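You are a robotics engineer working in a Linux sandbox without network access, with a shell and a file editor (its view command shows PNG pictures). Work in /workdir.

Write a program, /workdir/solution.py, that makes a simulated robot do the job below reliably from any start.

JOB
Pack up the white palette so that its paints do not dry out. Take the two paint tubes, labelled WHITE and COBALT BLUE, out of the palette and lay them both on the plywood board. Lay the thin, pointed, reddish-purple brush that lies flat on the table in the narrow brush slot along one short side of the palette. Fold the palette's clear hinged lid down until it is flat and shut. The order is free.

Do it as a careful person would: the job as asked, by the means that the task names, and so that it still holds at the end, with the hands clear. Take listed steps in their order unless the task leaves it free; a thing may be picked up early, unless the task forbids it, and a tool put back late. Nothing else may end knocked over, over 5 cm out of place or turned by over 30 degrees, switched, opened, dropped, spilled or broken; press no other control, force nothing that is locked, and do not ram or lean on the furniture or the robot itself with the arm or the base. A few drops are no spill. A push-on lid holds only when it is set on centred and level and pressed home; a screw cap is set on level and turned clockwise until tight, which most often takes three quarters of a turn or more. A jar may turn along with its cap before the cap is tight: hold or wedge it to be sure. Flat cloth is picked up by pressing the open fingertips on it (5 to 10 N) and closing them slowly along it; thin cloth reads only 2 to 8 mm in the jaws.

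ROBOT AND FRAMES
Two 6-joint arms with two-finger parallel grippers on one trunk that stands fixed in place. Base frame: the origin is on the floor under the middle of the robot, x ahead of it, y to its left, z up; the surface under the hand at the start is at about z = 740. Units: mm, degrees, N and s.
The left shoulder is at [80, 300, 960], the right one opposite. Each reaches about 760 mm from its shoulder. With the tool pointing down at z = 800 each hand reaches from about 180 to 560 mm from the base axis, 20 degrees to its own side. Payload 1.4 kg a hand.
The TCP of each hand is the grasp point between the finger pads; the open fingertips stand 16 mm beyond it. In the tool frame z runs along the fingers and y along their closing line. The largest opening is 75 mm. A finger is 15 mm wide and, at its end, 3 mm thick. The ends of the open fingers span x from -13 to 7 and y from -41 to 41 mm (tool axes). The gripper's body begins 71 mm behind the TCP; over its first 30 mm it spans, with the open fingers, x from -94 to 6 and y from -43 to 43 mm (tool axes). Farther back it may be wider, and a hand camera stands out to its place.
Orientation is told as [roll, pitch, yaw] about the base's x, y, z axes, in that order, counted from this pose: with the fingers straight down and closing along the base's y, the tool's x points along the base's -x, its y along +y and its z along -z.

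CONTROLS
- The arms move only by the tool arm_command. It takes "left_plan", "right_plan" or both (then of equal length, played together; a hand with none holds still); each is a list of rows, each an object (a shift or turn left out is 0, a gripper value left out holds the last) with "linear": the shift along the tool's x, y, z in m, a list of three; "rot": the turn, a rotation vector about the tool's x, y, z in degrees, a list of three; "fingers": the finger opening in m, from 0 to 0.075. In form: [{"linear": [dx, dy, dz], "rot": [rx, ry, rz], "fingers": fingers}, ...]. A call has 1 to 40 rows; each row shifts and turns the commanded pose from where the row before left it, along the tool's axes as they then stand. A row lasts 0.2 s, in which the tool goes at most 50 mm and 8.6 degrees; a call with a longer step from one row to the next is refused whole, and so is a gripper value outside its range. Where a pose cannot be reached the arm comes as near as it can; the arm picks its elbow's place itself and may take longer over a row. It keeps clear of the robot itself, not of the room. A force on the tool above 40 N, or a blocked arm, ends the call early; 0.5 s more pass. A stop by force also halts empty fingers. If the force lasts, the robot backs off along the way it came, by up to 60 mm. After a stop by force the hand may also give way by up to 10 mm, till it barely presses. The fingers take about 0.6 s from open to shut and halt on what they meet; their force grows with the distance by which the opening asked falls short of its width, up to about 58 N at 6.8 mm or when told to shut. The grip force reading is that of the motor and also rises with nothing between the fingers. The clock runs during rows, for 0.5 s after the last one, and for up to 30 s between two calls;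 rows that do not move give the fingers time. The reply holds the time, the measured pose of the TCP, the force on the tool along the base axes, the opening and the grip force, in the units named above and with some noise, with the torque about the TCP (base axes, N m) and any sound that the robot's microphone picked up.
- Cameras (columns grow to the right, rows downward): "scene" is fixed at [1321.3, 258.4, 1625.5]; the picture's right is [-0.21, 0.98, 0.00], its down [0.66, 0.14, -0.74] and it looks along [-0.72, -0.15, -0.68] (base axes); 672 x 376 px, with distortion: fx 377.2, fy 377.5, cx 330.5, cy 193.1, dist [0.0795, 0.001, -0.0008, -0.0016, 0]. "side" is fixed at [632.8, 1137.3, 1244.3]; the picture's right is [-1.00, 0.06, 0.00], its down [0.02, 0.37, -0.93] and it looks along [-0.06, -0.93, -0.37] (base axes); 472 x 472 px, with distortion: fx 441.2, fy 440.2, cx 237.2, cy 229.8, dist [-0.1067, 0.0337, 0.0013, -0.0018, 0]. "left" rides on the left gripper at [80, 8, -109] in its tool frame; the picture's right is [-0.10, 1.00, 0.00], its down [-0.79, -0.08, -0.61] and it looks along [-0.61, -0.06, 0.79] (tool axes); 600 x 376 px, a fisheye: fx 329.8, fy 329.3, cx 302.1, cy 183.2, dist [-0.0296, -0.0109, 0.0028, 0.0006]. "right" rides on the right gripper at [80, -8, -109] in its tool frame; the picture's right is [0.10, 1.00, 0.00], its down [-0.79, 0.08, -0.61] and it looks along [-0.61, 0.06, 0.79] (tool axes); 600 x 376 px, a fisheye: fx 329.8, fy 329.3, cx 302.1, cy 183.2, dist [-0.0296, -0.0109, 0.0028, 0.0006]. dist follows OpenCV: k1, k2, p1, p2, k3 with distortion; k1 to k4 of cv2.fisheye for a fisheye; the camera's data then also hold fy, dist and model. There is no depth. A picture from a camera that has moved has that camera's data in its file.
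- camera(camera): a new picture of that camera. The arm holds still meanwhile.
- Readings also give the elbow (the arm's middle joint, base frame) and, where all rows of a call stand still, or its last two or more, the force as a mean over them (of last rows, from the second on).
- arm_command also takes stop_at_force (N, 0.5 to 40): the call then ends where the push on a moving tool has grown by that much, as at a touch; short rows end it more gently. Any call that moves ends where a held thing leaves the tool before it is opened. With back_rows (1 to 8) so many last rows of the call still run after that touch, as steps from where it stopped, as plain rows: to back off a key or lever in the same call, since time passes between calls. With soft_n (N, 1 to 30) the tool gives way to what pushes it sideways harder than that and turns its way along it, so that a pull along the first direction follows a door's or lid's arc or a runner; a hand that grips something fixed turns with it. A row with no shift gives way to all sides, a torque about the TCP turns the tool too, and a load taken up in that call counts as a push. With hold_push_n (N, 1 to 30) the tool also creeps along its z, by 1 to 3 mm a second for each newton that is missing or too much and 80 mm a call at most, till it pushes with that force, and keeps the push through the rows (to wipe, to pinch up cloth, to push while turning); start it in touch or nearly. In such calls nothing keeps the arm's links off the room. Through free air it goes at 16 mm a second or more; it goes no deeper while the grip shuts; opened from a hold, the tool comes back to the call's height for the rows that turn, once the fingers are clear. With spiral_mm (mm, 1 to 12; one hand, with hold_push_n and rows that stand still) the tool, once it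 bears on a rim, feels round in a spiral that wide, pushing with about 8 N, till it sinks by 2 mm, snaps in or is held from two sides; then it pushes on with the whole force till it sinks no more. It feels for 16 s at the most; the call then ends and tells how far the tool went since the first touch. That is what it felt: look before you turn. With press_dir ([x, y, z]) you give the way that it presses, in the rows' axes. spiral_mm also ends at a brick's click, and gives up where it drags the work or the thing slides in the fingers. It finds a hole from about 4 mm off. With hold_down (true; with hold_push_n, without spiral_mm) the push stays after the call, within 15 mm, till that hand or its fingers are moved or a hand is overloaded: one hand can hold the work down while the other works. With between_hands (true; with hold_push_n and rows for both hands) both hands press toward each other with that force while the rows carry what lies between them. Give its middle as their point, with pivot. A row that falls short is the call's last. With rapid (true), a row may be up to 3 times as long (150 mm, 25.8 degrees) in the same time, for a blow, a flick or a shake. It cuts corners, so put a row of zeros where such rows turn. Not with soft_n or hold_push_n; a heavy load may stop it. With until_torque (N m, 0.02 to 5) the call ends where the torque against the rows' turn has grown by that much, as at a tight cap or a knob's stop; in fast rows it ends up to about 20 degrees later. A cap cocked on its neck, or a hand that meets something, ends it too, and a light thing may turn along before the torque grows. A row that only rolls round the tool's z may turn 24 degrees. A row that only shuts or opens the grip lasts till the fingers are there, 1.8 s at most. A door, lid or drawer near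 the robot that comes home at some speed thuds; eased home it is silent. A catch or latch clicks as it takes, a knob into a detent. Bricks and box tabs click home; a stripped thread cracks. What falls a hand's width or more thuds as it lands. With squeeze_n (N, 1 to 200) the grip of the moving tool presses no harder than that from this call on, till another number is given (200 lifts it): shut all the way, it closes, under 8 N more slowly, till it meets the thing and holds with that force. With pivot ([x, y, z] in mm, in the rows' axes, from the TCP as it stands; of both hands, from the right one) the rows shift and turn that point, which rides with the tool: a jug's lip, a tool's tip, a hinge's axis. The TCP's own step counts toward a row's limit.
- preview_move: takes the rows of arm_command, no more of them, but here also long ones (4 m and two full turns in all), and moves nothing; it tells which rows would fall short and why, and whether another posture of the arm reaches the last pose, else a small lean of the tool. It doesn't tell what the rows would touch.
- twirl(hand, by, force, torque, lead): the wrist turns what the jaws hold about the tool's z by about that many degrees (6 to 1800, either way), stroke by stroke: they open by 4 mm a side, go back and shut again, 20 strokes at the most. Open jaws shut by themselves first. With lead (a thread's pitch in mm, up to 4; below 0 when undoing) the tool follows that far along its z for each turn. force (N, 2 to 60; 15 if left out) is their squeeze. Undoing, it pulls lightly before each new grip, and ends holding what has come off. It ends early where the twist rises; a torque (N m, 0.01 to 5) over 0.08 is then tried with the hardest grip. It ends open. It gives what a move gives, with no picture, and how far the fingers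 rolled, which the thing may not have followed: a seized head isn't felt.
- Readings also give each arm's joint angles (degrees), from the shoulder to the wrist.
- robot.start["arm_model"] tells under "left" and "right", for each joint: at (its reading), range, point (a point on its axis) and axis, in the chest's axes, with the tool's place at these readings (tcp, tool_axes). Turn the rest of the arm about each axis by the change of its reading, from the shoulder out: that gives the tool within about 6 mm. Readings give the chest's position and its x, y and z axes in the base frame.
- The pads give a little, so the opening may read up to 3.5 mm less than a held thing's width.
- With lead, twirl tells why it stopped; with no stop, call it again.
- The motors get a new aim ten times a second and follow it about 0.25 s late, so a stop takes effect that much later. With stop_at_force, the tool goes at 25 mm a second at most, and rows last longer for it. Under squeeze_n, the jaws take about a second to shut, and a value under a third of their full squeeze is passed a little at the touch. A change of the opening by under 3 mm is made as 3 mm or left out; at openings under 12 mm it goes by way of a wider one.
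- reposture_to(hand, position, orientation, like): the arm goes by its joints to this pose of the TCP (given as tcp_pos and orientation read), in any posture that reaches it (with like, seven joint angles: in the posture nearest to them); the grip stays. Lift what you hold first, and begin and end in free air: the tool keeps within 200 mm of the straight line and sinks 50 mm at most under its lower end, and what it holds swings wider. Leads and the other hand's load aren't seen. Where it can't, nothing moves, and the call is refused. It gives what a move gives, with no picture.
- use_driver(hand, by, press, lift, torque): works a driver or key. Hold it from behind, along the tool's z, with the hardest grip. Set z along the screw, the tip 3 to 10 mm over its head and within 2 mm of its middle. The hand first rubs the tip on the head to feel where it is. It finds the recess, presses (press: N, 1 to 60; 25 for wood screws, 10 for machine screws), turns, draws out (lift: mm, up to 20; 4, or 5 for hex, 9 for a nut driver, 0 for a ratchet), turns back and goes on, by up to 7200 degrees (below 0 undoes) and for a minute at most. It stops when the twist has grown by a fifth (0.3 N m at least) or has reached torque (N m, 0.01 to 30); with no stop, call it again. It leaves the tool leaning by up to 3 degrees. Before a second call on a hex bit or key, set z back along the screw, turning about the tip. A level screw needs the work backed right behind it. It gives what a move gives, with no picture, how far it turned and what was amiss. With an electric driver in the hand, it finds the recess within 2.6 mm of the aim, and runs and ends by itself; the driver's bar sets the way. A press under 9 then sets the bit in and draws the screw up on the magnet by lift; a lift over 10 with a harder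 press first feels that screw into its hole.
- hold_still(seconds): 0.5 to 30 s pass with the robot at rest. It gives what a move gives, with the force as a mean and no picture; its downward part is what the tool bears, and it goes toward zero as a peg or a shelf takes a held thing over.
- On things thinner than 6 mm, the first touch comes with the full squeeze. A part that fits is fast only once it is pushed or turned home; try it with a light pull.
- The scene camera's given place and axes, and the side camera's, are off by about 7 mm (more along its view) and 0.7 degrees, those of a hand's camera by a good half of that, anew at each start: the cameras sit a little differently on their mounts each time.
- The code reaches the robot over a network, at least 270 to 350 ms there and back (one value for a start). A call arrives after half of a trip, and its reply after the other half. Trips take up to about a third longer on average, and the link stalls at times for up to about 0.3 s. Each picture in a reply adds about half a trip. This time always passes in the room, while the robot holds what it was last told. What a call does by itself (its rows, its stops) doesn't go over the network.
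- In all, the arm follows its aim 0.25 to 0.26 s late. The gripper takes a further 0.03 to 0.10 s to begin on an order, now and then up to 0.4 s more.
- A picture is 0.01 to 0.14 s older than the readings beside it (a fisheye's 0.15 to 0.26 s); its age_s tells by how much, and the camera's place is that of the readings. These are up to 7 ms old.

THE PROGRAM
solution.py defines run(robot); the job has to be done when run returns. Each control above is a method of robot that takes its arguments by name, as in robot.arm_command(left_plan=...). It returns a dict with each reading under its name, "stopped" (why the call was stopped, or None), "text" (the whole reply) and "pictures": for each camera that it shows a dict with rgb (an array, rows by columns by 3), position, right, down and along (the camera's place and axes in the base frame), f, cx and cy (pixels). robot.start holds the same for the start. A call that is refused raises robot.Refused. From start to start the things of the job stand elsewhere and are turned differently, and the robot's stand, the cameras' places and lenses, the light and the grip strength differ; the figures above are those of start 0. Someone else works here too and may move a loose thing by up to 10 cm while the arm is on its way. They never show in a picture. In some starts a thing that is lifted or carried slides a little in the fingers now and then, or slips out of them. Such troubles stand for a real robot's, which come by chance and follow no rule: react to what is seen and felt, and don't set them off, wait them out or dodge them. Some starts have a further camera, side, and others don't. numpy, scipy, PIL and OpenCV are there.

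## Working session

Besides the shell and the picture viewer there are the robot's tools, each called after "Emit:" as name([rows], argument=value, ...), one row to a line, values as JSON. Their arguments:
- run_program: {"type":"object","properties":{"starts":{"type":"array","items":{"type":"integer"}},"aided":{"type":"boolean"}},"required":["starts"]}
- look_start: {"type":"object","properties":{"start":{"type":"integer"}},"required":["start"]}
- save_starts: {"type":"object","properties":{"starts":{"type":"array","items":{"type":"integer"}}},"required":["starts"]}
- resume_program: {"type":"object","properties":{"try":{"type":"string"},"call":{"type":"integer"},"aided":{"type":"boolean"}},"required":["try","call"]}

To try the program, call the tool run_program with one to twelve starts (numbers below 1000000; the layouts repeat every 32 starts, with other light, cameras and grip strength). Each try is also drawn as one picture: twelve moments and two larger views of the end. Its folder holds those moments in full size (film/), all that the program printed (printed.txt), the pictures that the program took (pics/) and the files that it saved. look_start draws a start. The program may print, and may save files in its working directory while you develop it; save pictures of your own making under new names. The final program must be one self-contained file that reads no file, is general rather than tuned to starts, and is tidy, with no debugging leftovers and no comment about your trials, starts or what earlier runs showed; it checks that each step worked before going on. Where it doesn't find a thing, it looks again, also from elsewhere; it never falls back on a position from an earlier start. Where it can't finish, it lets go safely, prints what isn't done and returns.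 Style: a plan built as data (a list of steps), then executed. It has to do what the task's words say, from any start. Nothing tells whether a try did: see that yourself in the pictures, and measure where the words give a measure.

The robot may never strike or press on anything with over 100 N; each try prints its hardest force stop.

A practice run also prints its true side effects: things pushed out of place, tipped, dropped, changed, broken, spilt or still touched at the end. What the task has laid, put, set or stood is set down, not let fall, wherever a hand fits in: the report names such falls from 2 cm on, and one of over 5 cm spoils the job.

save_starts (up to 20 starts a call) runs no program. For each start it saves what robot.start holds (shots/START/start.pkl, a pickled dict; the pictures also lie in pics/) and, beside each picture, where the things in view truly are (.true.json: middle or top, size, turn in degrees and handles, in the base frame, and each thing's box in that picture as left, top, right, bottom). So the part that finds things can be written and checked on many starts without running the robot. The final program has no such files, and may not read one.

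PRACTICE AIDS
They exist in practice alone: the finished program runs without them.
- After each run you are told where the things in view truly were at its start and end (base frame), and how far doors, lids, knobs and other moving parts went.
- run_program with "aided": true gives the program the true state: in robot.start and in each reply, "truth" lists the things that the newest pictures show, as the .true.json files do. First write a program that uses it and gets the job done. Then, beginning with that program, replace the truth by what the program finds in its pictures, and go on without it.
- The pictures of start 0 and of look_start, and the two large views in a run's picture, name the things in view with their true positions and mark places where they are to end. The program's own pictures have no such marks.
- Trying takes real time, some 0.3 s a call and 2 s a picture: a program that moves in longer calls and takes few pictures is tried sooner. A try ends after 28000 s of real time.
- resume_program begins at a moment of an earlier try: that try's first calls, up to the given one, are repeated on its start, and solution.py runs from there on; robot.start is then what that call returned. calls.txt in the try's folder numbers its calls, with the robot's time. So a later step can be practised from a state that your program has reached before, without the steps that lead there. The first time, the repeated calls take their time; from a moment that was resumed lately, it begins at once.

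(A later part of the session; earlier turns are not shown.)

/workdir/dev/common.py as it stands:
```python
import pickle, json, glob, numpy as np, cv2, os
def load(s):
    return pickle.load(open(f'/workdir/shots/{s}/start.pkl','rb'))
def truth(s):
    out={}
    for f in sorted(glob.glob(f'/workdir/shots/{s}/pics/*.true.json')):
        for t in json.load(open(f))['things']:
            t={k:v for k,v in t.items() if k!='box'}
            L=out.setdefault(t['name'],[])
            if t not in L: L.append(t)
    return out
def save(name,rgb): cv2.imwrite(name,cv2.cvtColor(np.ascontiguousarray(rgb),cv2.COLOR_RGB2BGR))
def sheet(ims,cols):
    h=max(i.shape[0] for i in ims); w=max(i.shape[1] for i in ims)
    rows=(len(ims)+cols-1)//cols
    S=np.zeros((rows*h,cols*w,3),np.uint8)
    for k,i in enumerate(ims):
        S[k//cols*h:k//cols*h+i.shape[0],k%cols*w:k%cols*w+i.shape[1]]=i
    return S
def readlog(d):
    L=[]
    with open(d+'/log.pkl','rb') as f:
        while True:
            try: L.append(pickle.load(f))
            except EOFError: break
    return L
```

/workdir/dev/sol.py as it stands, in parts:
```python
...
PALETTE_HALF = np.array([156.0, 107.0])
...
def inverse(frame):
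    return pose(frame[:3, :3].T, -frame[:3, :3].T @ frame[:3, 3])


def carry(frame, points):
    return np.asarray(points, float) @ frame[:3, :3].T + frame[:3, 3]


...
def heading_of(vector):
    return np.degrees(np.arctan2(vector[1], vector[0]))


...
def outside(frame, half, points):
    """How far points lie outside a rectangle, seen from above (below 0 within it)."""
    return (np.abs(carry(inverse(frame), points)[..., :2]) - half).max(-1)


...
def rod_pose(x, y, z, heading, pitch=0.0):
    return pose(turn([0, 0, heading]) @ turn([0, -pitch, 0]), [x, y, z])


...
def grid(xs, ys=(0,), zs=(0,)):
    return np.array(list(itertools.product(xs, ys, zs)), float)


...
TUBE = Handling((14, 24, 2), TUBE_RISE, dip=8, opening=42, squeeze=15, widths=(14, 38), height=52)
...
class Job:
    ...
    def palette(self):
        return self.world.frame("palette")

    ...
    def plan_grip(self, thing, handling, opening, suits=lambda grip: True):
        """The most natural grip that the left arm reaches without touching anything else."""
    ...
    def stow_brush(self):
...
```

```bash
cd /workdir/dev; cat > t22.py <<'E'
from rp import *; import time,sys
class R:
    class Refused(Exception): pass
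    def __init__(s,st): s.start=st
class Got(Exception): pass
def job_for(s):
    J=Job(R(load(s))); T=truth(s); p=T['palette'][0]; b=T['plywood drawing board'][0]
    J.world.state[:3]=*p['centre'][:2],p['yaw']-90; J.world.state[4:7]=*b['centre'][:2],b['yaw']; return J,T
if __name__=='__main__':
  rng=np.random.default_rng(1); bad=[]; n=0; tm=0
  for s in range(32):
    J,T=job_for(s); b=T['round brush'][0]
    def travel(g,**k): raise Got(g)
    J.left.travel=travel
    for k in range(6):
        a=rng.uniform(0,6.28); B=rod_pose(*(np.array(b['centre'])+rng.uniform(60,100)*np.array([np.cos(a),np.sin(a),0])),b['yaw']+rng.normal()*15)
        pts=carry(B,grid(np.linspace(-95,95,9))); rel=carry(inverse(J.palette),pts)
        if outside(J.palette,PALETTE_HALF,pts).min()<5 or rel[4,0]<-170 or ((rel[:,0]>232)&(rel[:,1]<130)).any(): continue
        J.brush=B; n+=1; t=time.time()
        try: J.stow_brush()
        except Got as g: pass
        except Setback: bad.append((s,B[:2,3].round().tolist(),round(heading_of(B[:3,0])),outside(J.palette,PALETTE_HALF,pts)[4].round()))
        tm=max(tm,time.time()-t)
  print('brush',n,bad,round(tm,1))
  for s in (0,4,14,6,2):
    J,T=job_for(s); print('palette',J.palette[:2,3])
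    for y in (-75,-60,-45,-30,-15,0,60,75,82):
        row=''
        for x in (-50,-25,0,25,50,75,90):
            tube=J.palette@rod_pose(x,y,13,162 if abs(y)<70 else 175,8)
            try: g=J.plan_grip(tube,TUBE,TUBE.opening); row+=f'{g.lean:3d}'
            except Setback: row+='  .'
        print(f'{y:4d}',row)
E
time python t22.py
```

```text
brush 134 [] 1.4
palette [ 550. -130.]
 -75  38  .  .  .  .  .  .
 -60  38 38  .  .  .  .  .
 -45  38 38  .  .  .  .  .
 -30  34 38 38  .  .  .  .
 -15  34 34 38  .  .  .  .
   0  34 38 38 38  .  .  .
  60  22 30 30 34 38  .  .
  75  30 30  .  .  .  .  .
  82   .  .  .  .  .  .  .
palette [549. -81.]
 -75  34 34  .  .  .  .  .
 -60  34 34 38  .  .  .  .
 -45  30 34 38 38  .  .  .
 -30  30 34 38 38  .  .  .
 -15  30 30 34 34 38  .  .
   0  26 30 34 38 38  .  .
  60  18 22 26 30 34 38 38
  75  22 26 30 34  .  .  .
  82   .  .  .  .  .  .  .
palette [ 499. -131.]
 -75  30 38  .  .  .  .  .
 -60  38 38 38  .  .  .  .
 -45  34 38 38 38  .  .  .
 -30  30 34 34 38 38  .  .
 -15  30 30 34 34 38  .  .
   0  26 30 34 38 38 38  .
  60  14 18 22 30 30 34 38
  75  22 26 30 30  .  .  .
  82   .  .  .  .  .  .  .
palette [499. -81.]
 -75  30 30 34 34  .  .  .
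 -60  30 30 34 34 38  .  .
 -45  26 30 30 34 38 38  .
 -30  22 26 30 34 38 38 38
 -15  18 22 30 30 34 34 38
   0  18 22 26 30 34 38 38
  60  14 14 18 22 26 30 30
  75  10 18 22 26 30 34 34
  82   .  .  .  .  .  .  .
palette [449. -31.]
 -75  14 18 22 30 30 34 30
 -60  14 14 18 22 26 30 30
 -45  14 14 18 22 26 30 30
 -30  14 14 14 18 22 26 30
 -15  14 14 14 14 22 26 26
   0  14 14 14 14 18 22 26
  60  14 14 14 14 14 14 18
  75  10 10 10 10 10 18 22
  82   .  .  .  .  .  .  .
real	3m27.644s
user	3m26.702s
sys	0m0.151s
```

Emit:
run_program(starts=[302,303,305,306,311,312,317,318,319,325,322,324], aided=true)

```text
start 302: the program ran to its end; ended at 265 s after 112 calls; force stops 0; side effects: none; picture: runs/013_start302/film.png
truly, at the start (base frame, mm): round brush middle [505.0, 46.0, 744.0], turned -179.0 degrees; palette brush slot top [363.0, -131.0, 745.0], turned 90.0 degrees; paint tube middle [488.0, -144.0, 753.0], turned -110.0 degrees; plywood drawing board middle [521.0, 356.0, 743.0], turned -176.0 degrees; paint tube middle [491.0, -99.0, 754.0], turned -107.0 degrees; palette lid middle [499.0, -312.0, 853.0], turned to 109.0 degrees (shut 0.0, open 109.0); tube cap middle [436.0, -125.0, 761.0], turned -110.0 degrees; tube cap middle [438.0, -83.0, 762.0], turned -107.0 degrees; palette middle [499.0, -131.0, 756.0], turned 90.0 degrees
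truly, at the end (base frame, mm): round brush middle [362.0, -129.0, 749.0], turned 90.0 degrees; palette brush slot top [363.0, -131.0, 745.0], turned 90.0 degrees; paint tube middle [493.0, 338.0, 754.0], turned -84.0 degrees; plywood drawing board middle [521.0, 356.0, 743.0], turned -176.0 degrees; paint tube middle [487.0, 415.0, 754.0], turned -74.0 degrees; palette lid middle [499.0, -128.0, 784.0], turned to -0.0 degrees (shut 0.0, open 109.0); palette middle [499.0, -131.0, 756.0], turned 90.0 degrees; tube cap middle [439.0, 333.0, 762.0], turned -84.0 degrees; tube cap middle [434.0, 399.0, 762.0], turned -74.0 degrees; upper paint drawer middle [835.0, -140.0, 835.0], slid to 0.0 (shut 0.0, open 155.0); test board middle [855.0, -137.0, 890.0], turned -175.0 degrees; lower paint drawer middle [835.0, -140.0, 769.0], slid to 0.0 (shut 0.0, open 155.0)
truly, parts that move: palette lid turns from 0 (shut) to 109 (open) degrees: 109 at the start, -0 to 109 on the way, -0 at the end; upper paint drawer slides from 0 (shut) to 155 (open) mm: 0 at the start, 0 to 0 on the way, 0 at the end; lower paint drawer slides from 0 (shut) to 155 (open) mm: 0 at the start, 0 to 0 on the way, 0 at the end
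Done.

start 303: the program ran to its end; ended at 263 s after 108 calls; force stops 0; side effects: none; picture: runs/013_start303/film.png
truly, at the start (base frame, mm): round brush middle [542.0, 57.0, 744.0], turned -4.0 degrees; palette brush slot top [413.0, -81.0, 745.0], turned 90.0 degrees; paint tube middle [538.0, -94.0, 753.0], turned -110.0 degrees; plywood drawing board middle [614.0, 356.0, 743.0], turned 173.0 degrees; paint tube middle [541.0, -49.0, 754.0], turned -107.0 degrees; palette lid middle [549.0, -262.0, 853.0], turned to 109.0 degrees (shut 0.0, open 109.0); tube cap middle [488.0, -33.0, 762.0], turned -107.0 degrees; tube cap middle [486.0, -75.0, 761.0], turned -110.0 degrees; palette middle [549.0, -81.0, 756.0], turned 90.0 degrees
truly, at the end (base frame, mm): round brush middle [415.0, -79.0, 749.0], turned -90.0 degrees; palette brush slot top [413.0, -81.0, 745.0], turned 90.0 degrees; paint tube middle [581.0, 343.0, 754.0], turned -85.0 degrees; plywood drawing board middle [614.0, 356.0, 743.0], turned 173.0 degrees; paint tube middle [591.0, 416.0, 754.0], turned -80.0 degrees; palette lid middle [549.0, -78.0, 784.0], turned to -0.0 degrees (shut 0.0, open 109.0); palette middle [549.0, -81.0, 756.0], turned 90.0 degrees; tube cap middle [527.0, 338.0, 762.0], turned -85.0 degrees; tube cap middle [537.0, 407.0, 762.0], turned -80.0 degrees; upper paint drawer middle [885.0, -90.0, 835.0], slid to 0.0 (shut 0.0, open 155.0); test board middle [905.0, -87.0, 890.0], turned -175.0 degrees; lower paint drawer middle [885.0, -90.0, 769.0], slid to 0.0 (shut 0.0, open 155.0)
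truly, parts that move: palette lid turns from 0 (shut) to 109 (open) degrees: 109 at the start, -0 to 109 on the way, -0 at the end; upper paint drawer slides from 0 (shut) to 155 (open) mm: 0 at the start, 0 to 0 on the way, 0 at the end; lower paint drawer slides from 0 (shut) to 155 (open) mm: 0 at the start, 0 to 0 on the way, 0 at the end
Done.

start 305: the program ran to its end; ended at 272 s after 116 calls; force stops 0; side effects: none; picture: runs/013_start305/film.png
truly, at the start (base frame, mm): round brush middle [543.0, 137.0, 744.0], turned -178.0 degrees; palette brush slot top [413.0, -31.0, 745.0], turned 90.0 degrees; paint tube middle [538.0, -44.0, 753.0], turned -110.0 degrees; plywood drawing board middle [558.0, 483.0, 743.0], turned -85.0 degrees; paint tube middle [541.0, 1.0, 754.0], turned -107.0 degrees; palette lid middle [549.0, -212.0, 853.0], turned to 109.0 degrees (shut 0.0, open 109.0); tube cap middle [488.0, 17.0, 762.0], turned -107.0 degrees; tube cap middle [486.0, -25.0, 761.0], turned -110.0 degrees; palette middle [549.0, -31.0, 756.0], turned 90.0 degrees
truly, at the end (base frame, mm): round brush middle [412.0, -35.0, 749.0], turned 90.0 degrees; palette brush slot top [413.0, -31.0, 745.0], turned 90.0 degrees; paint tube middle [535.0, 468.0, 754.0], turned -70.0 degrees; plywood drawing board middle [558.0, 483.0, 743.0], turned -85.0 degrees; paint tube middle [525.0, 540.0, 754.0], turned -62.0 degrees; palette lid middle [548.0, -28.0, 784.0], turned to -0.0 degrees (shut 0.0, open 109.0); palette middle [548.0, -31.0, 756.0], turned 90.0 degrees; tube cap middle [483.0, 450.0, 762.0], turned -70.0 degrees; tube cap middle [476.0, 515.0, 762.0], turned -62.0 degrees; upper paint drawer middle [885.0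, -40.0, 835.0], slid to 0.0 (shut 0.0, open 155.0); test board middle [905.0, -37.0, 890.0], turned -175.0 degrees; lower paint drawer middle [885.0, -40.0, 769.0], slid to 0.0 (shut 0.0, open 155.0)
truly, parts that move: palette lid turns from 0 (shut) to 109 (open) degrees: 109 at the start, -0 to 109 on the way, -0 at the end; upper paint drawer slides from 0 (shut) to 155 (open) mm: 0 at the start, 0 to 0 on the way, 0 at the end; lower paint drawer slides from 0 (shut) to 155 (open) mm: 0 at the start, 0 to 0 on the way, 0 at the end
Done.

start 306: the program ran to its end; ended at 318 s after 129 calls; force stops 0; side effects: none; picture: runs/013_start306/film.png
truly, at the start (base frame, mm): round brush middle [605.0, 74.0, 744.0], turned 41.0 degrees; palette brush slot top [415.0, -81.0, 747.0], turned 90.0 degrees; paint tube middle [529.0, -98.0, 755.0], turned -109.0 degrees; plywood drawing board middle [554.0, 456.0, 743.0], turned 159.0 degrees; paint tube middle [536.0, -52.0, 756.0], turned -117.0 degrees; palette lid middle [550.0, -264.0, 851.0], turned to 109.0 degrees (shut 0.0, open 109.0); tube cap middle [487.0, -27.0, 765.0], turned -117.0 degrees; tube cap middle [477.0, -80.0, 763.0], turned -109.0 degrees; palette middle [550.0, -81.0, 758.0], turned 90.0 degrees
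truly, at the end (base frame, mm): round brush middle [414.0, -79.0, 749.0], turned -91.0 degrees; palette brush slot top [417.0, -80.0, 745.0], turned 89.0 degrees; paint tube middle [529.0, 433.0, 754.0], turned -72.0 degrees; plywood drawing board middle [554.0, 456.0, 743.0], turned 159.0 degrees; paint tube middle [526.0, 512.0, 754.0], turned -66.0 degrees; palette lid middle [552.0, -79.0, 784.0], turned to -0.0 degrees (shut 0.0, open 109.0); palette middle [552.0, -82.0, 756.0], turned 89.0 degrees; tube cap middle [477.0, 416.0, 762.0], turned -72.0 degrees; tube cap middle [476.0, 490.0, 762.0], turned -66.0 degrees; upper paint drawer middle [885.0, -90.0, 835.0], slid to 0.0 (shut 0.0, open 155.0); test board middle [905.0, -87.0, 890.0], turned -175.0 degrees; lower paint drawer middle [885.0, -90.0, 769.0], slid to 0.0 (shut 0.0, open 155.0)
truly, parts that move: palette lid turns from 0 (shut) to 109 (open) degrees: 109 at the start, -0 to 109 on the way, -0 at the end; upper paint drawer slides from 0 (shut) to 155 (open) mm: 0 at the start, 0 to 0 on the way, 0 at the end; lower paint drawer slides from 0 (shut) to 155 (open) mm: 0 at the start, 0 to 0 on the way, 0 at the end
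Done.

start 311: the program ran to its end; ended at 332 s after 142 calls; force stops 0; side effects: none; picture: runs/013_start311/film.png
truly, at the start (base frame, mm): round brush middle [392.0, 86.0, 744.0], turned 154.0 degrees; palette brush slot top [313.0, -81.0, 745.0], turned 90.0 degrees; paint tube middle [438.0, -94.0, 753.0], turned -110.0 degrees; plywood drawing board middle [479.0, 458.0, 743.0], turned 179.0 degrees; paint tube middle [441.0, -49.0, 754.0], turned -107.0 degrees; palette lid middle [449.0, -262.0, 853.0], turned to 109.0 degrees (shut 0.0, open 109.0); tube cap middle [386.0, -75.0, 761.0], turned -110.0 degrees; palette middle [449.0, -81.0, 756.0], turned 90.0 degrees; tube cap middle [388.0, -33.0, 762.0], turned -107.0 degrees; upper paint drawer middle [785.0, -90.0, 835.0], slid to 0.0 (shut 0.0, open 155.0); lower paint drawer middle [785.0, -90.0, 769.0], slid to 0.0 (shut 0.0, open 155.0); test board middle [805.0, -87.0, 890.0], turned -175.0 degrees
truly, at the end (base frame, mm): round brush middle [313.0, -78.0, 749.0], turned 90.0 degrees; palette brush slot top [313.0, -81.0, 745.0], turned 90.0 degrees; paint tube middle [453.0, 517.0, 754.0], turned -60.0 degrees; plywood drawing board middle [479.0, 458.0, 743.0], turned 179.0 degrees; paint tube middle [465.0, 441.0, 754.0], turned -70.0 degrees; palette lid middle [449.0, -78.0, 784.0], turned to -0.0 degrees (shut 0.0, open 109.0); palette middle [449.0, -81.0, 756.0], turned 90.0 degrees; tube cap middle [413.0, 422.0, 762.0], turned -70.0 degrees; tube cap middle [406.0, 490.0, 762.0], turned -60.0 degrees; upper paint drawer middle [785.0, -90.0, 835.0], slid to 0.0 (shut 0.0, open 155.0); test board middle [805.0, -87.0, 890.0], turned -175.0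 degrees; lower paint drawer middle [785.0, -90.0, 769.0], slid to 0.0 (shut 0.0, open 155.0)
truly, parts that move: palette lid turns from 0 (shut) to 109 (open) degrees: 109 at the start, -0 to 109 on the way, -0 at the end; upper paint drawer slides from 0 (shut) to 155 (open) mm: 0 at the start, 0 to 0 on the way, 0 at the end; lower paint drawer slides from 0 (shut) to 155 (open) mm: 0 at the start, 0 to 0 on the way, 0 at the end
one tube on the board: the left arm stopped: stopped in row 16 (left hand): the held thing left the tool; the commanded pose is now the measured one
Done.

start 312: the program ran to its end; ended at 300 s after 132 calls; force stops 0; side effects: none; picture: runs/013_start312/film.png
truly, at the start (base frame, mm): round brush middle [569.0, 5.0, 744.0], turned -173.0 degrees; palette brush slot top [363.0, -131.0, 745.0], turned 90.0 degrees; paint tube middle [488.0, -144.0, 753.0], turned -110.0 degrees; plywood drawing board middle [452.0, 331.0, 743.0], turned 171.0 degrees; paint tube middle [491.0, -99.0, 754.0], turned -107.0 degrees; palette lid middle [499.0, -312.0, 853.0], turned to 109.0 degrees (shut 0.0, open 109.0); tube cap middle [436.0, -125.0, 761.0], turned -110.0 degrees; tube cap middle [438.0, -83.0, 762.0], turned -107.0 degrees; palette middle [499.0, -131.0, 756.0], turned 90.0 degrees
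truly, at the end (base frame, mm): round brush middle [363.0, -125.0, 749.0], turned 90.0 degrees; palette brush slot top [363.0, -131.0, 745.0], turned 90.0 degrees; paint tube middle [454.0, 318.0, 754.0], turned -87.0 degrees; plywood drawing board middle [452.0, 331.0, 743.0], turned 171.0 degrees; paint tube middle [416.0, 396.0, 754.0], turned -77.0 degrees; palette lid middle [499.0, -128.0, 784.0], turned to -0.0 degrees (shut 0.0, open 109.0); palette middle [499.0, -131.0, 756.0], turned 90.0 degrees; tube cap middle [399.0, 315.0, 762.0], turned -87.0 degrees; tube cap middle [362.0, 383.0, 762.0], turned -77.0 degrees; upper paint drawer middle [835.0, -140.0, 835.0], slid to 0.0 (shut 0.0, open 155.0); test board middle [855.0, -137.0, 890.0], turned -175.0 degrees; lower paint drawer middle [835.0, -140.0, 769.0], slid to 0.0 (shut 0.0, open 155.0)
truly, parts that move: palette lid turns from 0 (shut) to 109 (open) degrees: 109 at the start, -0 to 109 on the way, -0 at the end; upper paint drawer slides from 0 (shut) to 155 (open) mm: 0 at the start, 0 to 0 on the way, 0 at the end; lower paint drawer slides from 0 (shut) to 155 (open) mm: 0 at the start, 0 to 0 on the way, 0 at the end
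brush in its slot: the thing is not in the fingers
Done.

start 317: the simulator could not run this start; take another

start 318: the program ran to its end; ended at 275 s after 118 calls; force stops 0; side effects: none; picture: runs/013_start318/film.png
truly, at the start (base frame, mm): round brush middle [466.0, 78.0, 744.0], turned 172.0 degrees; palette brush slot top [413.0, -81.0, 745.0], turned 90.0 degrees; paint tube middle [538.0, -94.0, 753.0], turned -110.0 degrees; plywood drawing board middle [584.0, 435.0, 743.0], turned -19.0 degrees; paint tube middle [541.0, -49.0, 754.0], turned -107.0 degrees; palette lid middle [549.0, -262.0, 853.0], turned to 109.0 degrees (shut 0.0, open 109.0); tube cap middle [488.0, -33.0, 762.0], turned -107.0 degrees; tube cap middle [486.0, -75.0, 761.0], turned -110.0 degrees; palette middle [549.0, -81.0, 756.0], turned 90.0 degrees
truly, at the end (base frame, mm): round brush middle [416.0, -81.0, 749.0], turned 89.0 degrees; palette brush slot top [413.0, -81.0, 745.0], turned 90.0 degrees; paint tube middle [560.0, 411.0, 754.0], turned -75.0 degrees; plywood drawing board middle [584.0, 435.0, 743.0], turned -19.0 degrees; paint tube middle [555.0, 490.0, 754.0], turned -71.0 degrees; palette lid middle [549.0, -78.0, 784.0], turned to -0.0 degrees (shut 0.0, open 109.0); palette middle [549.0, -81.0, 756.0], turned 90.0 degrees; tube cap middle [507.0, 397.0, 762.0], turned -75.0 degrees; tube cap middle [504.0, 472.0, 762.0], turned -71.0 degrees; upper paint drawer middle [885.0, -90.0, 835.0], slid to 0.0 (shut 0.0, open 155.0); test board middle [905.0, -87.0, 890.0], turned -175.0 degrees; lower paint drawer middle [885.0, -90.0, 769.0], slid to 0.0 (shut 0.0, open 155.0)
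truly, parts that move: palette lid turns from 0 (shut) to 109 (open) degrees: 109 at the start, -0 to 109 on the way, -0 at the end; upper paint drawer slides from 0 (shut) to 155 (open) mm: 0 at the start, 0 to 0 on the way, 0 at the end; lower paint drawer slides from 0 (shut) to 155 (open) mm: 0 at the start, 0 to 0 on the way, 0 at the end
Done.

start 319: the program ran to its end; ended at 262 s after 113 calls; force stops 0; side effects: none; picture: runs/013_start319/film.png
truly, at the start (base frame, mm): round brush middle [495.0, 124.0, 744.0], turned 164.0 degrees; palette brush slot top [363.0, -31.0, 745.0], turned 90.0 degrees; paint tube middle [488.0, -44.0, 753.0], turned -110.0 degrees; plywood drawing board middle [522.0, 432.0, 743.0], turned -173.0 degrees; paint tube middle [491.0, 1.0, 754.0], turned -107.0 degrees; palette lid middle [499.0, -212.0, 853.0], turned to 109.0 degrees (shut 0.0, open 109.0); tube cap middle [438.0, 17.0, 762.0], turned -107.0 degrees; tube cap middle [436.0, -25.0, 761.0], turned -110.0 degrees; palette middle [499.0, -31.0, 756.0], turned 90.0 degrees
truly, at the end (base frame, mm): round brush middle [363.0, -30.0, 749.0], turned 90.0 degrees; palette brush slot top [363.0, -31.0, 745.0], turned 90.0 degrees; paint tube middle [499.0, 399.0, 754.0], turned -76.0 degrees; plywood drawing board middle [522.0, 432.0, 743.0], turned -173.0 degrees; paint tube middle [492.0, 485.0, 754.0], turned -69.0 degrees; palette lid middle [499.0, -28.0, 784.0], turned to -0.0 degrees (shut 0.0, open 109.0); palette middle [499.0, -31.0, 756.0], turned 90.0 degrees; tube cap middle [446.0, 386.0, 762.0], turned -76.0 degrees; tube cap middle [441.0, 465.0, 762.0], turned -69.0 degrees; upper paint drawer middle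 [835.0, -40.0, 835.0], slid to 0.0 (shut 0.0, open 155.0); test board middle [855.0, -37.0, 890.0], turned -175.0 degrees; lower paint drawer middle [835.0, -40.0, 769.0], slid to 0.0 (shut 0.0, open 155.0)
truly, parts that move: palette lid turns from 0 (shut) to 109 (open) degrees: 109 at the start, -0 to 109 on the way, -0 at the end; upper paint drawer slides from 0 (shut) to 155 (open) mm: 0 at the start, 0 to 0 on the way, 0 at the end; lower paint drawer slides from 0 (shut) to 155 (open) mm: 0 at the start, 0 to 0 on the way, 0 at the end
Done.

start 325: the program ran to its end; ended at 277 s after 114 calls; force stops 0; side effects: none; picture: runs/013_start325/film.png
truly, at the start (base frame, mm): round brush middle [422.0, 99.0, 744.0], turned -174.0 degrees; palette brush slot top [313.0, -131.0, 745.0], turned 90.0 degrees; paint tube middle [438.0, -144.0, 753.0], turned -110.0 degrees; plywood drawing board middle [419.0, 386.0, 743.0], turned 157.0 degrees; paint tube middle [441.0, -99.0, 754.0], turned -107.0 degrees; palette lid middle [449.0, -312.0, 853.0], turned to 109.0 degrees (shut 0.0, open 109.0); tube cap middle [386.0, -125.0, 761.0], turned -110.0 degrees; palette middle [449.0, -131.0, 756.0], turned 90.0 degrees; tube cap middle [388.0, -83.0, 762.0], turned -107.0 degrees; upper paint drawer middle [785.0, -140.0, 835.0], slid to 0.0 (shut 0.0, open 155.0); lower paint drawer middle [785.0, -140.0, 769.0], slid to 0.0 (shut 0.0, open 155.0); test board middle [805.0, -137.0, 890.0], turned -175.0 degrees; sponge middle [780.0, 470.0, 756.0]
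truly, at the end (base frame, mm): round brush middle [314.0, -129.0, 749.0], turned 90.0 degrees; palette brush slot top [313.0, -131.0, 745.0], turned 90.0 degrees; paint tube middle [424.0, 367.0, 754.0], turned -80.0 degrees; plywood drawing board middle [419.0, 386.0, 743.0], turned 157.0 degrees; paint tube middle [395.0, 444.0, 754.0], turned -67.0 degrees; palette lid middle [449.0, -128.0, 784.0], turned to -0.0 degrees (shut 0.0, open 109.0); palette middle [449.0, -131.0, 756.0], turned 90.0 degrees; tube cap middle [370.0, 358.0, 762.0], turned -80.0 degrees; tube cap middle [344.0, 423.0, 762.0], turned -67.0 degrees; upper paint drawer middle [785.0, -140.0, 835.0], slid to 0.0 (shut 0.0, open 155.0); test board middle [805.0, -137.0, 890.0], turned -175.0 degrees; lower paint drawer middle [785.0, -140.0, 769.0], slid to 0.0 (shut 0.0, open 155.0)
truly, parts that move: palette lid turns from 0 (shut) to 109 (open) degrees: 109 at the start, -0 to 109 on the way, -0 at the end; upper paint drawer slides from 0 (shut) to 155 (open) mm: 0 at the start, 0 to 0 on the way, 0 at the end; lower paint drawer slides from 0 (shut) to 155 (open) mm: 0 at the start, 0 to 0 on the way, 0 at the end
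Done.

start 322: the program ran to its end; ended at 277 s after 119 calls; force stops 0; side effects: none; picture: runs/013_start322/film.png
truly, at the start (base frame, mm): round brush middle [457.0, 140.0, 744.0], turned -144.0 degrees; palette brush slot top [313.0, -31.0, 745.0], turned 90.0 degrees; paint tube middle [438.0, -44.0, 753.0], turned -110.0 degrees; plywood drawing board middle [435.0, 491.0, 743.0], turned -98.0 degrees; paint tube middle [441.0, 1.0, 754.0], turned -107.0 degrees; palette lid middle [449.0, -212.0, 853.0], turned to 109.0 degrees (shut 0.0, open 109.0); tube cap middle [388.0, 17.0, 762.0], turned -107.0 degrees; tube cap middle [386.0, -25.0, 761.0], turned -110.0 degrees; palette middle [449.0, -31.0, 756.0], turned 90.0 degrees
truly, at the end (base frame, mm): round brush middle [313.0, -32.0, 749.0], turned 90.0 degrees; palette brush slot top [313.0, -31.0, 745.0], turned 90.0 degrees; paint tube middle [425.0, 481.0, 754.0], turned -63.0 degrees; plywood drawing board middle [435.0, 491.0, 743.0], turned -99.0 degrees; paint tube middle [399.0, 553.0, 754.0], turned -54.0 degrees; palette lid middle [449.0, -28.0, 784.0], turned to -0.0 degrees (shut 0.0, open 109.0); palette middle [449.0, -31.0, 756.0], turned 90.0 degrees; tube cap middle [376.0, 456.0, 762.0], turned -63.0 degrees; tube cap middle [355.0, 520.0, 762.0], turned -54.0 degrees; upper paint drawer middle [785.0, -40.0, 835.0], slid to 0.0 (shut 0.0, open 155.0); test board middle [805.0, -37.0, 890.0], turned -175.0 degrees; lower paint drawer middle [785.0, -40.0, 769.0], slid to 0.0 (shut 0.0, open 155.0)
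truly, parts that move: palette lid turns from 0 (shut) to 109 (open) degrees: 109 at the start, -0 to 109 on the way, -0 at the end; upper paint drawer slides from 0 (shut) to 155 (open) mm: 0 at the start, 0 to 0 on the way, 0 at the end; lower paint drawer slides from 0 (shut) to 155 (open) mm: 0 at the start, 0 to 0 on the way, 0 at the end
Done.

start 324: the program ran to its end; ended at 260 s after 113 calls; force stops 0; side effects: none; picture: runs/013_start324/film.png
truly, at the start (base frame, mm): round brush middle [594.0, 93.0, 744.0], turned 161.0 degrees; palette brush slot top [413.0, -81.0, 745.0], turned 90.0 degrees; paint tube middle [538.0, -94.0, 753.0], turned -110.0 degrees; plywood drawing board middle [579.0, 376.0, 743.0], turned 74.0 degrees; paint tube middle [541.0, -49.0, 754.0], turned -107.0 degrees; palette lid middle [549.0, -262.0, 853.0], turned to 109.0 degrees (shut 0.0, open 109.0); tube cap middle [488.0, -33.0, 762.0], turned -107.0 degrees; tube cap middle [486.0, -75.0, 761.0], turned -110.0 degrees; palette middle [549.0, -81.0, 756.0], turned 90.0 degrees
truly, at the end (base frame, mm): round brush middle [415.0, -79.0, 749.0], turned 91.0 degrees; palette brush slot top [413.0, -81.0, 745.0], turned 90.0 degrees; paint tube middle [544.0, 355.0, 754.0], turned -83.0 degrees; plywood drawing board middle [579.0, 376.0, 743.0], turned 74.0 degrees; paint tube middle [546.0, 432.0, 754.0], turned -74.0 degrees; palette lid middle [549.0, -78.0, 784.0], turned to -0.0 degrees (shut 0.0, open 109.0); palette middle [549.0, -81.0, 756.0], turned 90.0 degrees; tube cap middle [490.0, 348.0, 762.0], turned -83.0 degrees; tube cap middle [493.0, 416.0, 762.0], turned -74.0 degrees; upper paint drawer middle [885.0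, -90.0, 835.0], slid to 0.0 (shut 0.0, open 155.0); test board middle [905.0, -87.0, 890.0], turned -175.0 degrees; lower paint drawer middle [885.0, -90.0, 769.0], slid to 0.0 (shut 0.0, open 155.0)
truly, parts that move: palette lid turns from 0 (shut) to 109 (open) degrees: 109 at the start, -0 to 109 on the way, -0 at the end; upper paint drawer slides from 0 (shut) to 155 (open) mm: 0 at the start, 0 to 0 on the way, 0 at the end; lower paint drawer slides from 0 (shut) to 155 (open) mm: 0 at the start, 0 to 0 on the way, 0 at the end
Done.
```

```bash
cd /workdir/dev && ls && cat mk.sh && wc -l p*.py && cat p1_geo.py
```

```text
bak
c1.pkl
c2.pkl
c3.pkl
cache.py
cache2.py
common.py
dbg.py
e1.py
e2.py
e3.py
e4.py
ed.py
fit0.py
fits.pkl
geo.py
kfit.py
mk.sh
mv0.py
mv1.py
ov.py
p1_geo.py
p2_world.py
p3_find.py
p4_arm.py
p5_job.py
pv.py
rec.py
replay.py
rp.py
sc.png
sc2.png
sm.py
sol.py
t1.py
t10.py
t11.py
t12.py
t13.py
t14.py
t15.py
t16.py
t17.py
t18.py
t19.py
t2.py
t20.py
t21.py
t22.py
t3.py
t4.py
t5.py
t6.py
t7.py
t8.py
t9.py
tl.py
#!/bin/sh
cd /workdir/dev
python - "$@" <<'PY'
import sys,os
parts=[open(f).read().strip('\n') for f in ('p1_geo.py','p2_world.py','p3_find.py','p4_arm.py','p5_job.py') if os.path.exists(f)]
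s='\n\n\n'.join(parts)+'\n'; open('sol.py','w').write(s)
if len(sys.argv)>1:
    open('../solution.py','w').write(s+''.join('\n\n'+open(f).read() for f in sys.argv[1:] if f!='final'))
PY
  265 p1_geo.py
  318 p2_world.py
  220 p3_find.py
  156 p4_arm.py
  556 p5_job.py
    8 pv.py
 1523 total
"""Pack up the palette: brush into its slot, both tubes onto the board, lid eased down and latched.

Lengths are in mm and angles in degrees. Poses are 4 x 4 matrices in the base frame. The edges of
the palette and the board serve as landmarks: every picture of them corrects what the arms read.
"""
import itertools
from contextlib import suppress
from dataclasses import dataclass, replace
from functools import cached_property

import cv2
import numpy as np
from scipy.optimize import least_squares, minimize
from scipy.spatial.transform import Rotation

TABLE = 740.0
WORK_AREA = (180, 900, -420, 800)  # least and greatest x, then y

# The palette's frame lies on the table under its middle, with the slot at -x and the hinge at -y.
PALETTE_HALF = np.array([156.0, 107.0])
PALETTE_FLOOR = 5.0
RIM_HEIGHT, RIM_RADIUS, RIM_INSET, FOOT_INSET = 31.7, 2.3, 1.2, 1.8
DIVIDER_X, DIVIDER_HEIGHT = (-118.3, -113.7), 29.4
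SLOT_X, SLOT_HALF = -135.0, np.array([102.0, 16.0])
BLUE_PAINT = np.array([[-68, -48, 10], [-55, -48, 10], [-38, -57, 10], [-25, -57, 10]], float)
WARM_PAINT = np.array([[-73, 73, 10], [-38, 72, 10], [0, 66, 10], [45, 60, 10], [45, 80, 10]], float)
HINGE = np.array([0.0, -113.0, 13.0])
LID_OPEN, LID_TOP = 109.0, 31.0  # the open angle; the plate's height over the hinge when shut
BOARD_HALF, BOARD_HEIGHT = np.array([150.0, 210.0]), 6.0

# One finger in the tool frame, with y counted outward from its pad.
FINGER = np.array([[7, 0, 17], [7, 4, 17], [-12, 0, 17], [-12, 4, 17], [7, 9, -5], [7, 26, -48],
                   [8, 26, -62], [8, 0, -62], [-62, 0, -60], [-62, 20, -60]], float)
FINGER_CORNER = np.array([6.0, 1.2, 16.0])
FINGERTIPS = np.array([6.0, 0.0, 16.0])  # the lowest point of leaning fingers
FINGERS_DOWN = np.diag([-1.0, 1.0, -1.0])
JOINTS = [0, 1, 3, 4, 5, 6]
HANDS = ("left", "right")


class Setback(Exception):
    """A step did not work; it may be tried again."""


# ---------------------------------------------------------------- geometry

def turn(vector):
    return cv2.Rodrigues(np.radians(np.asarray(vector, float)))[0]


def turn_of(matrix):
    return Rotation.from_matrix(matrix[:3, :3]).as_rotvec(degrees=True)


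def pose(axes, origin):
    matrix = np.eye(4)
    matrix[:3, :3], matrix[:3, 3] = axes[:3, :3], origin
    return matrix


def inverse(frame):
    return pose(frame[:3, :3].T, -frame[:3, :3].T @ frame[:3, 3])


def carry(frame, points):
    return np.asarray(points, float) @ frame[:3, :3].T + frame[:3, 3]


def shifted(frame, shift):
    return pose(frame, frame[:3, 3] + shift)


def at_height(frame, z):
    return pose(frame, [frame[0, 3], frame[1, 3], z])


def flat_pose(x, y, heading, z=TABLE):
    return pose(turn([0, 0, heading]), [x, y, z])


def heading_of(vector):
    return np.degrees(np.arctan2(vector[1], vector[0]))


def wrapped(angle):
    return (angle + 180.0) % 360.0 - 180.0


def tool_pose(point, heading=0.0, lean=0.0, roll=0.0, at=(0, 0, 0)):
    """The pose that has the tool's point `at` on `point`, with the fingers leaning toward `heading`."""
    axes = turn([0, 0, heading]) @ turn([roll, 0, 0]) @ turn([0, -lean, 0]) @ FINGERS_DOWN
    return pose(axes, np.asarray(point, float) - axes @ at)


def read_pose(reply, hand):
    axes = Rotation.from_euler("xyz", reply[hand + "_orientation"], degrees=True).as_matrix()
    return pose(axes @ FINGERS_DOWN, reply[hand + "_tcp_pos"])


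def outside(frame, half, points):
    """How far points lie outside a rectangle, seen from above (below 0 within it)."""
    return (np.abs(carry(inverse(frame), points)[..., :2]) - half).max(-1)


def sides(half, spacing, corner):
    """For each side of a rectangle: points on it, its direction and its outward normal."""
    for axis, sign in itertools.product((0, 1), (1, -1)):
        normal = sign * np.eye(3)[axis]
        along = np.cross([0, 0, 1], normal)
        reach = half[1 - axis] - corner
        steps = np.linspace(-reach, reach, int(2 * reach / spacing) + 1)
        yield steps[:, None] * along + normal * half[axis], along, normal


class Chain:
    """The kinematics of one arm."""

    def __init__(self, start, hand):
        model = start["arm_model"][hand]
        chest = pose(np.array(start["chest axes"]).T, start["chest position"])
        self.home = np.array(model["at"])[JOINTS]
        self.low, self.high = np.array(model["range"])[JOINTS].T
        self.points = carry(chest, np.array(model["point"])[JOINTS])
        self.axes = np.array(model["axis"])[JOINTS] @ chest[:3, :3].T
        tool_axes = Rotation.from_matrix(np.array(model["tool_axes"]).T).as_matrix()
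        self.tool = chest @ pose(tool_axes, model["tcp"])

    def links(self, angles):
        frame, points, axes = np.eye(4), [], []
        for point, axis, angle in zip(self.points, self.axes, angles - self.home):
            points.append(carry(frame, point))
            axes.append(frame[:3, :3] @ axis)
            rotation = turn(axis * angle)
            frame = frame @ pose(rotation, point - rotation @ point)
        return frame @ self.tool, np.array(points), np.array(axes)

    def forward(self, angles):
        return self.links(angles)[0]

    def solve(self, goal, angles=None, offsets=0.0, margin=(2, 2, 8, 1.5, 2, 2)):
        """Joint angles that keep `margin` from their ends, and by how much they miss the goal."""
        angles = self.home if angles is None else angles
        miss = np.inf
        for _ in range(60):
            frame, points, axes = self.links(angles + offsets)
            error = np.r_[goal[:3, 3] - frame[:3, 3], 200 * np.radians(turn_of(goal @ inverse(frame)))]
            before, miss = miss, np.linalg.norm(error)
            if miss < 0.03 or abs(before - miss) < 0.002 * miss:
                break
            jacobian = np.r_[np.cross(axes, frame[:3, 3] - points).T, 200 * axes.T]
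            damping = (10 + 20 * min(miss, 30)) * np.eye(6)
            step = np.degrees(np.linalg.solve(jacobian.T @ jacobian + damping, jacobian.T @ error))
            step *= min(1.0, 20 / np.abs(step).max())
            angles = np.clip(angles + step, self.low + margin, self.high - margin)
        return angles, miss


# ---------------------------------------------------------------- pictures

def sample(image, pixels):
    flat = np.asarray(pixels, np.float32).reshape(-1, pixels.shape[-2], 2)
    values = cv2.remap(image, flat, None, cv2.INTER_LINEAR, borderMode=cv2.BORDER_CONSTANT)
    return values.reshape(pixels.shape[:-1] + image.shape[2:])


def ramp(value, low, high):
    return np.clip((value - low) / (high - low), 0, 1).astype(np.float32)


class View:
    """A picture with its lens, the camera's pose and the pixels that the hand leaves free."""

    def __init__(self, picture, hand=None):
        self.hand = hand
        self.rgb = cv2.GaussianBlur(np.asarray(picture["rgb"], np.float32), (0, 0), 0.7)
        self.grey = self.rgb.mean(2)
        self.free = np.ones(self.grey.shape, np.float32)
        self.focal = np.array([picture["f"], picture.get("fy", picture["f"])])
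        self.centre = np.array([picture["cx"], picture["cy"]])
        self.dist = np.array(picture.get("dist", np.zeros(5)), float)
        self.fisheye = picture.get("model") == "fisheye"
        axes = np.array([picture["right"], picture["down"], picture["along"]], float).T
        self.pose = pose(Rotation.from_matrix(axes).as_matrix(), picture["position"])
        self.seen = {}

    def project(self, points, camera=None):
        x, y, z = np.moveaxis(carry(inverse(self.pose if camera is None else camera), points), -1, 0)
        k = self.dist
        if self.fisheye:
            radius = np.hypot(x, y) + 1e-9
            angle = np.minimum(np.arctan2(radius, z), 1.6)
            scale = angle * np.polyval([k[3], k[2], k[1], k[0], 1], angle ** 2) / radius
            u, v = x * scale, y * scale
        else:
            depth = np.maximum(z, np.hypot(x, y) / 2 + 1e-9)
            x, y = x / depth, y / depth
            square = x * x + y * y
            scale = np.polyval([k[4], k[1], k[0], 1], square)
            u = x * scale + 2 * k[2] * x * y + k[3] * (square + 2 * x * x)
            v = y * scale + 2 * k[3] * x * y + k[2] * (square + 2 * y * y)
        return np.stack([u, v], -1) * self.focal + self.centre

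    def read(self, image, points):
        return sample(image, self.project(points))

    def hide_hand(self, mount, gap):
        hidden = np.zeros(self.grey.shape, np.uint8)
        for side in (-1, 1):
            finger = (FINGER + [0, gap / 2, 0]) * [1, side, 1]
            cv2.fillConvexPoly(hidden, cv2.convexHull(self.project(finger, mount).astype(np.int32)), 1)
        half = max(45, gap / 2 + 26)
        body = [[8, y, -60] for y in np.linspace(-half, half, 9)] + [[8, half, -110], [8, -half, -110]]
        cv2.fillPoly(hidden, [self.project(body, mount).astype(np.int32)], 1)
        self.free = 1 - cv2.dilate(hidden, np.ones((9, 9), np.uint8)).astype(np.float32)

    @cached_property
    def colour(self):
        """The picture freed of brightness and cast: the bare table is 1, and white is neutral."""
        x, y = np.meshgrid(np.arange(380, 720, 8), np.arange(-300, 400, 8))
        points = np.stack([x, y, np.full(x.shape, TABLE)], -1)
        colours = self.read(self.rgb, points)[self.read(self.free, points) > 0.99]
        if len(colours) < 100:
            colours = self.rgb[::8, ::8].reshape(-1, 3)
        grey = colours.mean(1)
        colours = colours[grey <= 1.7 * np.percentile(grey, 15)]
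        tint = np.ptp(colours, axis=1) / (colours.mean(1) + 1)
        table = np.clip(np.median(colours[tint <= np.percentile(tint, 70)], axis=0), 8, 200)
        stretch = np.maximum(1, 1.8 / (255 / table - 1))
        excess = self.rgb / table - 1
        return 1 + np.minimum(np.maximum(excess, excess * stretch), ((255 / table - 1) * stretch).min())


def sweep(view, images, probes, area, headings, cell):
    """Score a pattern at each place and heading on the table; yield the peaks, best first.

    A probe is (image name, points in the pattern's frame, weight); a peak is (score, x, y, heading).
    """
    pad = int(max(np.hypot(*points[:, :2].T).max() for _, points, _ in probes) / cell) + 2
    xs = np.arange(area[0] - pad * cell, area[1] + pad * cell, cell)
    ys = np.arange(area[2] - pad * cell, area[3] + pad * cell, cell)
    x, y = np.meshgrid(xs, ys, indexing="ij")
    rows, columns = len(xs) - 2 * pad, len(ys) - 2 * pad
    layers = {}
    for z in {z for _, points, _ in probes for z in points[:, 2]}:
        pixels = view.project(np.stack([x, y, np.full(x.shape, TABLE + z)], -1))
        layers.update({(name, z): sample(image * view.free, pixels) for name, image in images.items()})
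    scores = np.zeros((len(headings), rows, columns), np.float32)
    for score, heading in zip(scores, headings):
        for name, points, weight in probes:
            cells = np.rint(points @ turn([0, 0, heading]).T / cell).astype(int) + pad
            for (i, j, _), z in zip(cells, points[:, 2]):
                score += layers[name, z][i:i + rows, j:j + columns] * np.float32(weight / len(points))
    near = int(14 / cell) + 1
    while True:
        k, i, j = np.unravel_index(scores.argmax(), scores.shape)
        yield scores[k, i, j], xs[i + pad], ys[j + pad], headings[k]
        alike = np.abs(wrapped(np.asarray(headings) - headings[k])) < 30
        scores[alike, max(0, i - near):i + near, max(0, j - near):j + near] = -np.inf


def around(frame, reach):
    x, y = frame[:2, 3]
    return x - reach, x + reach, y - reach, y + reach
```

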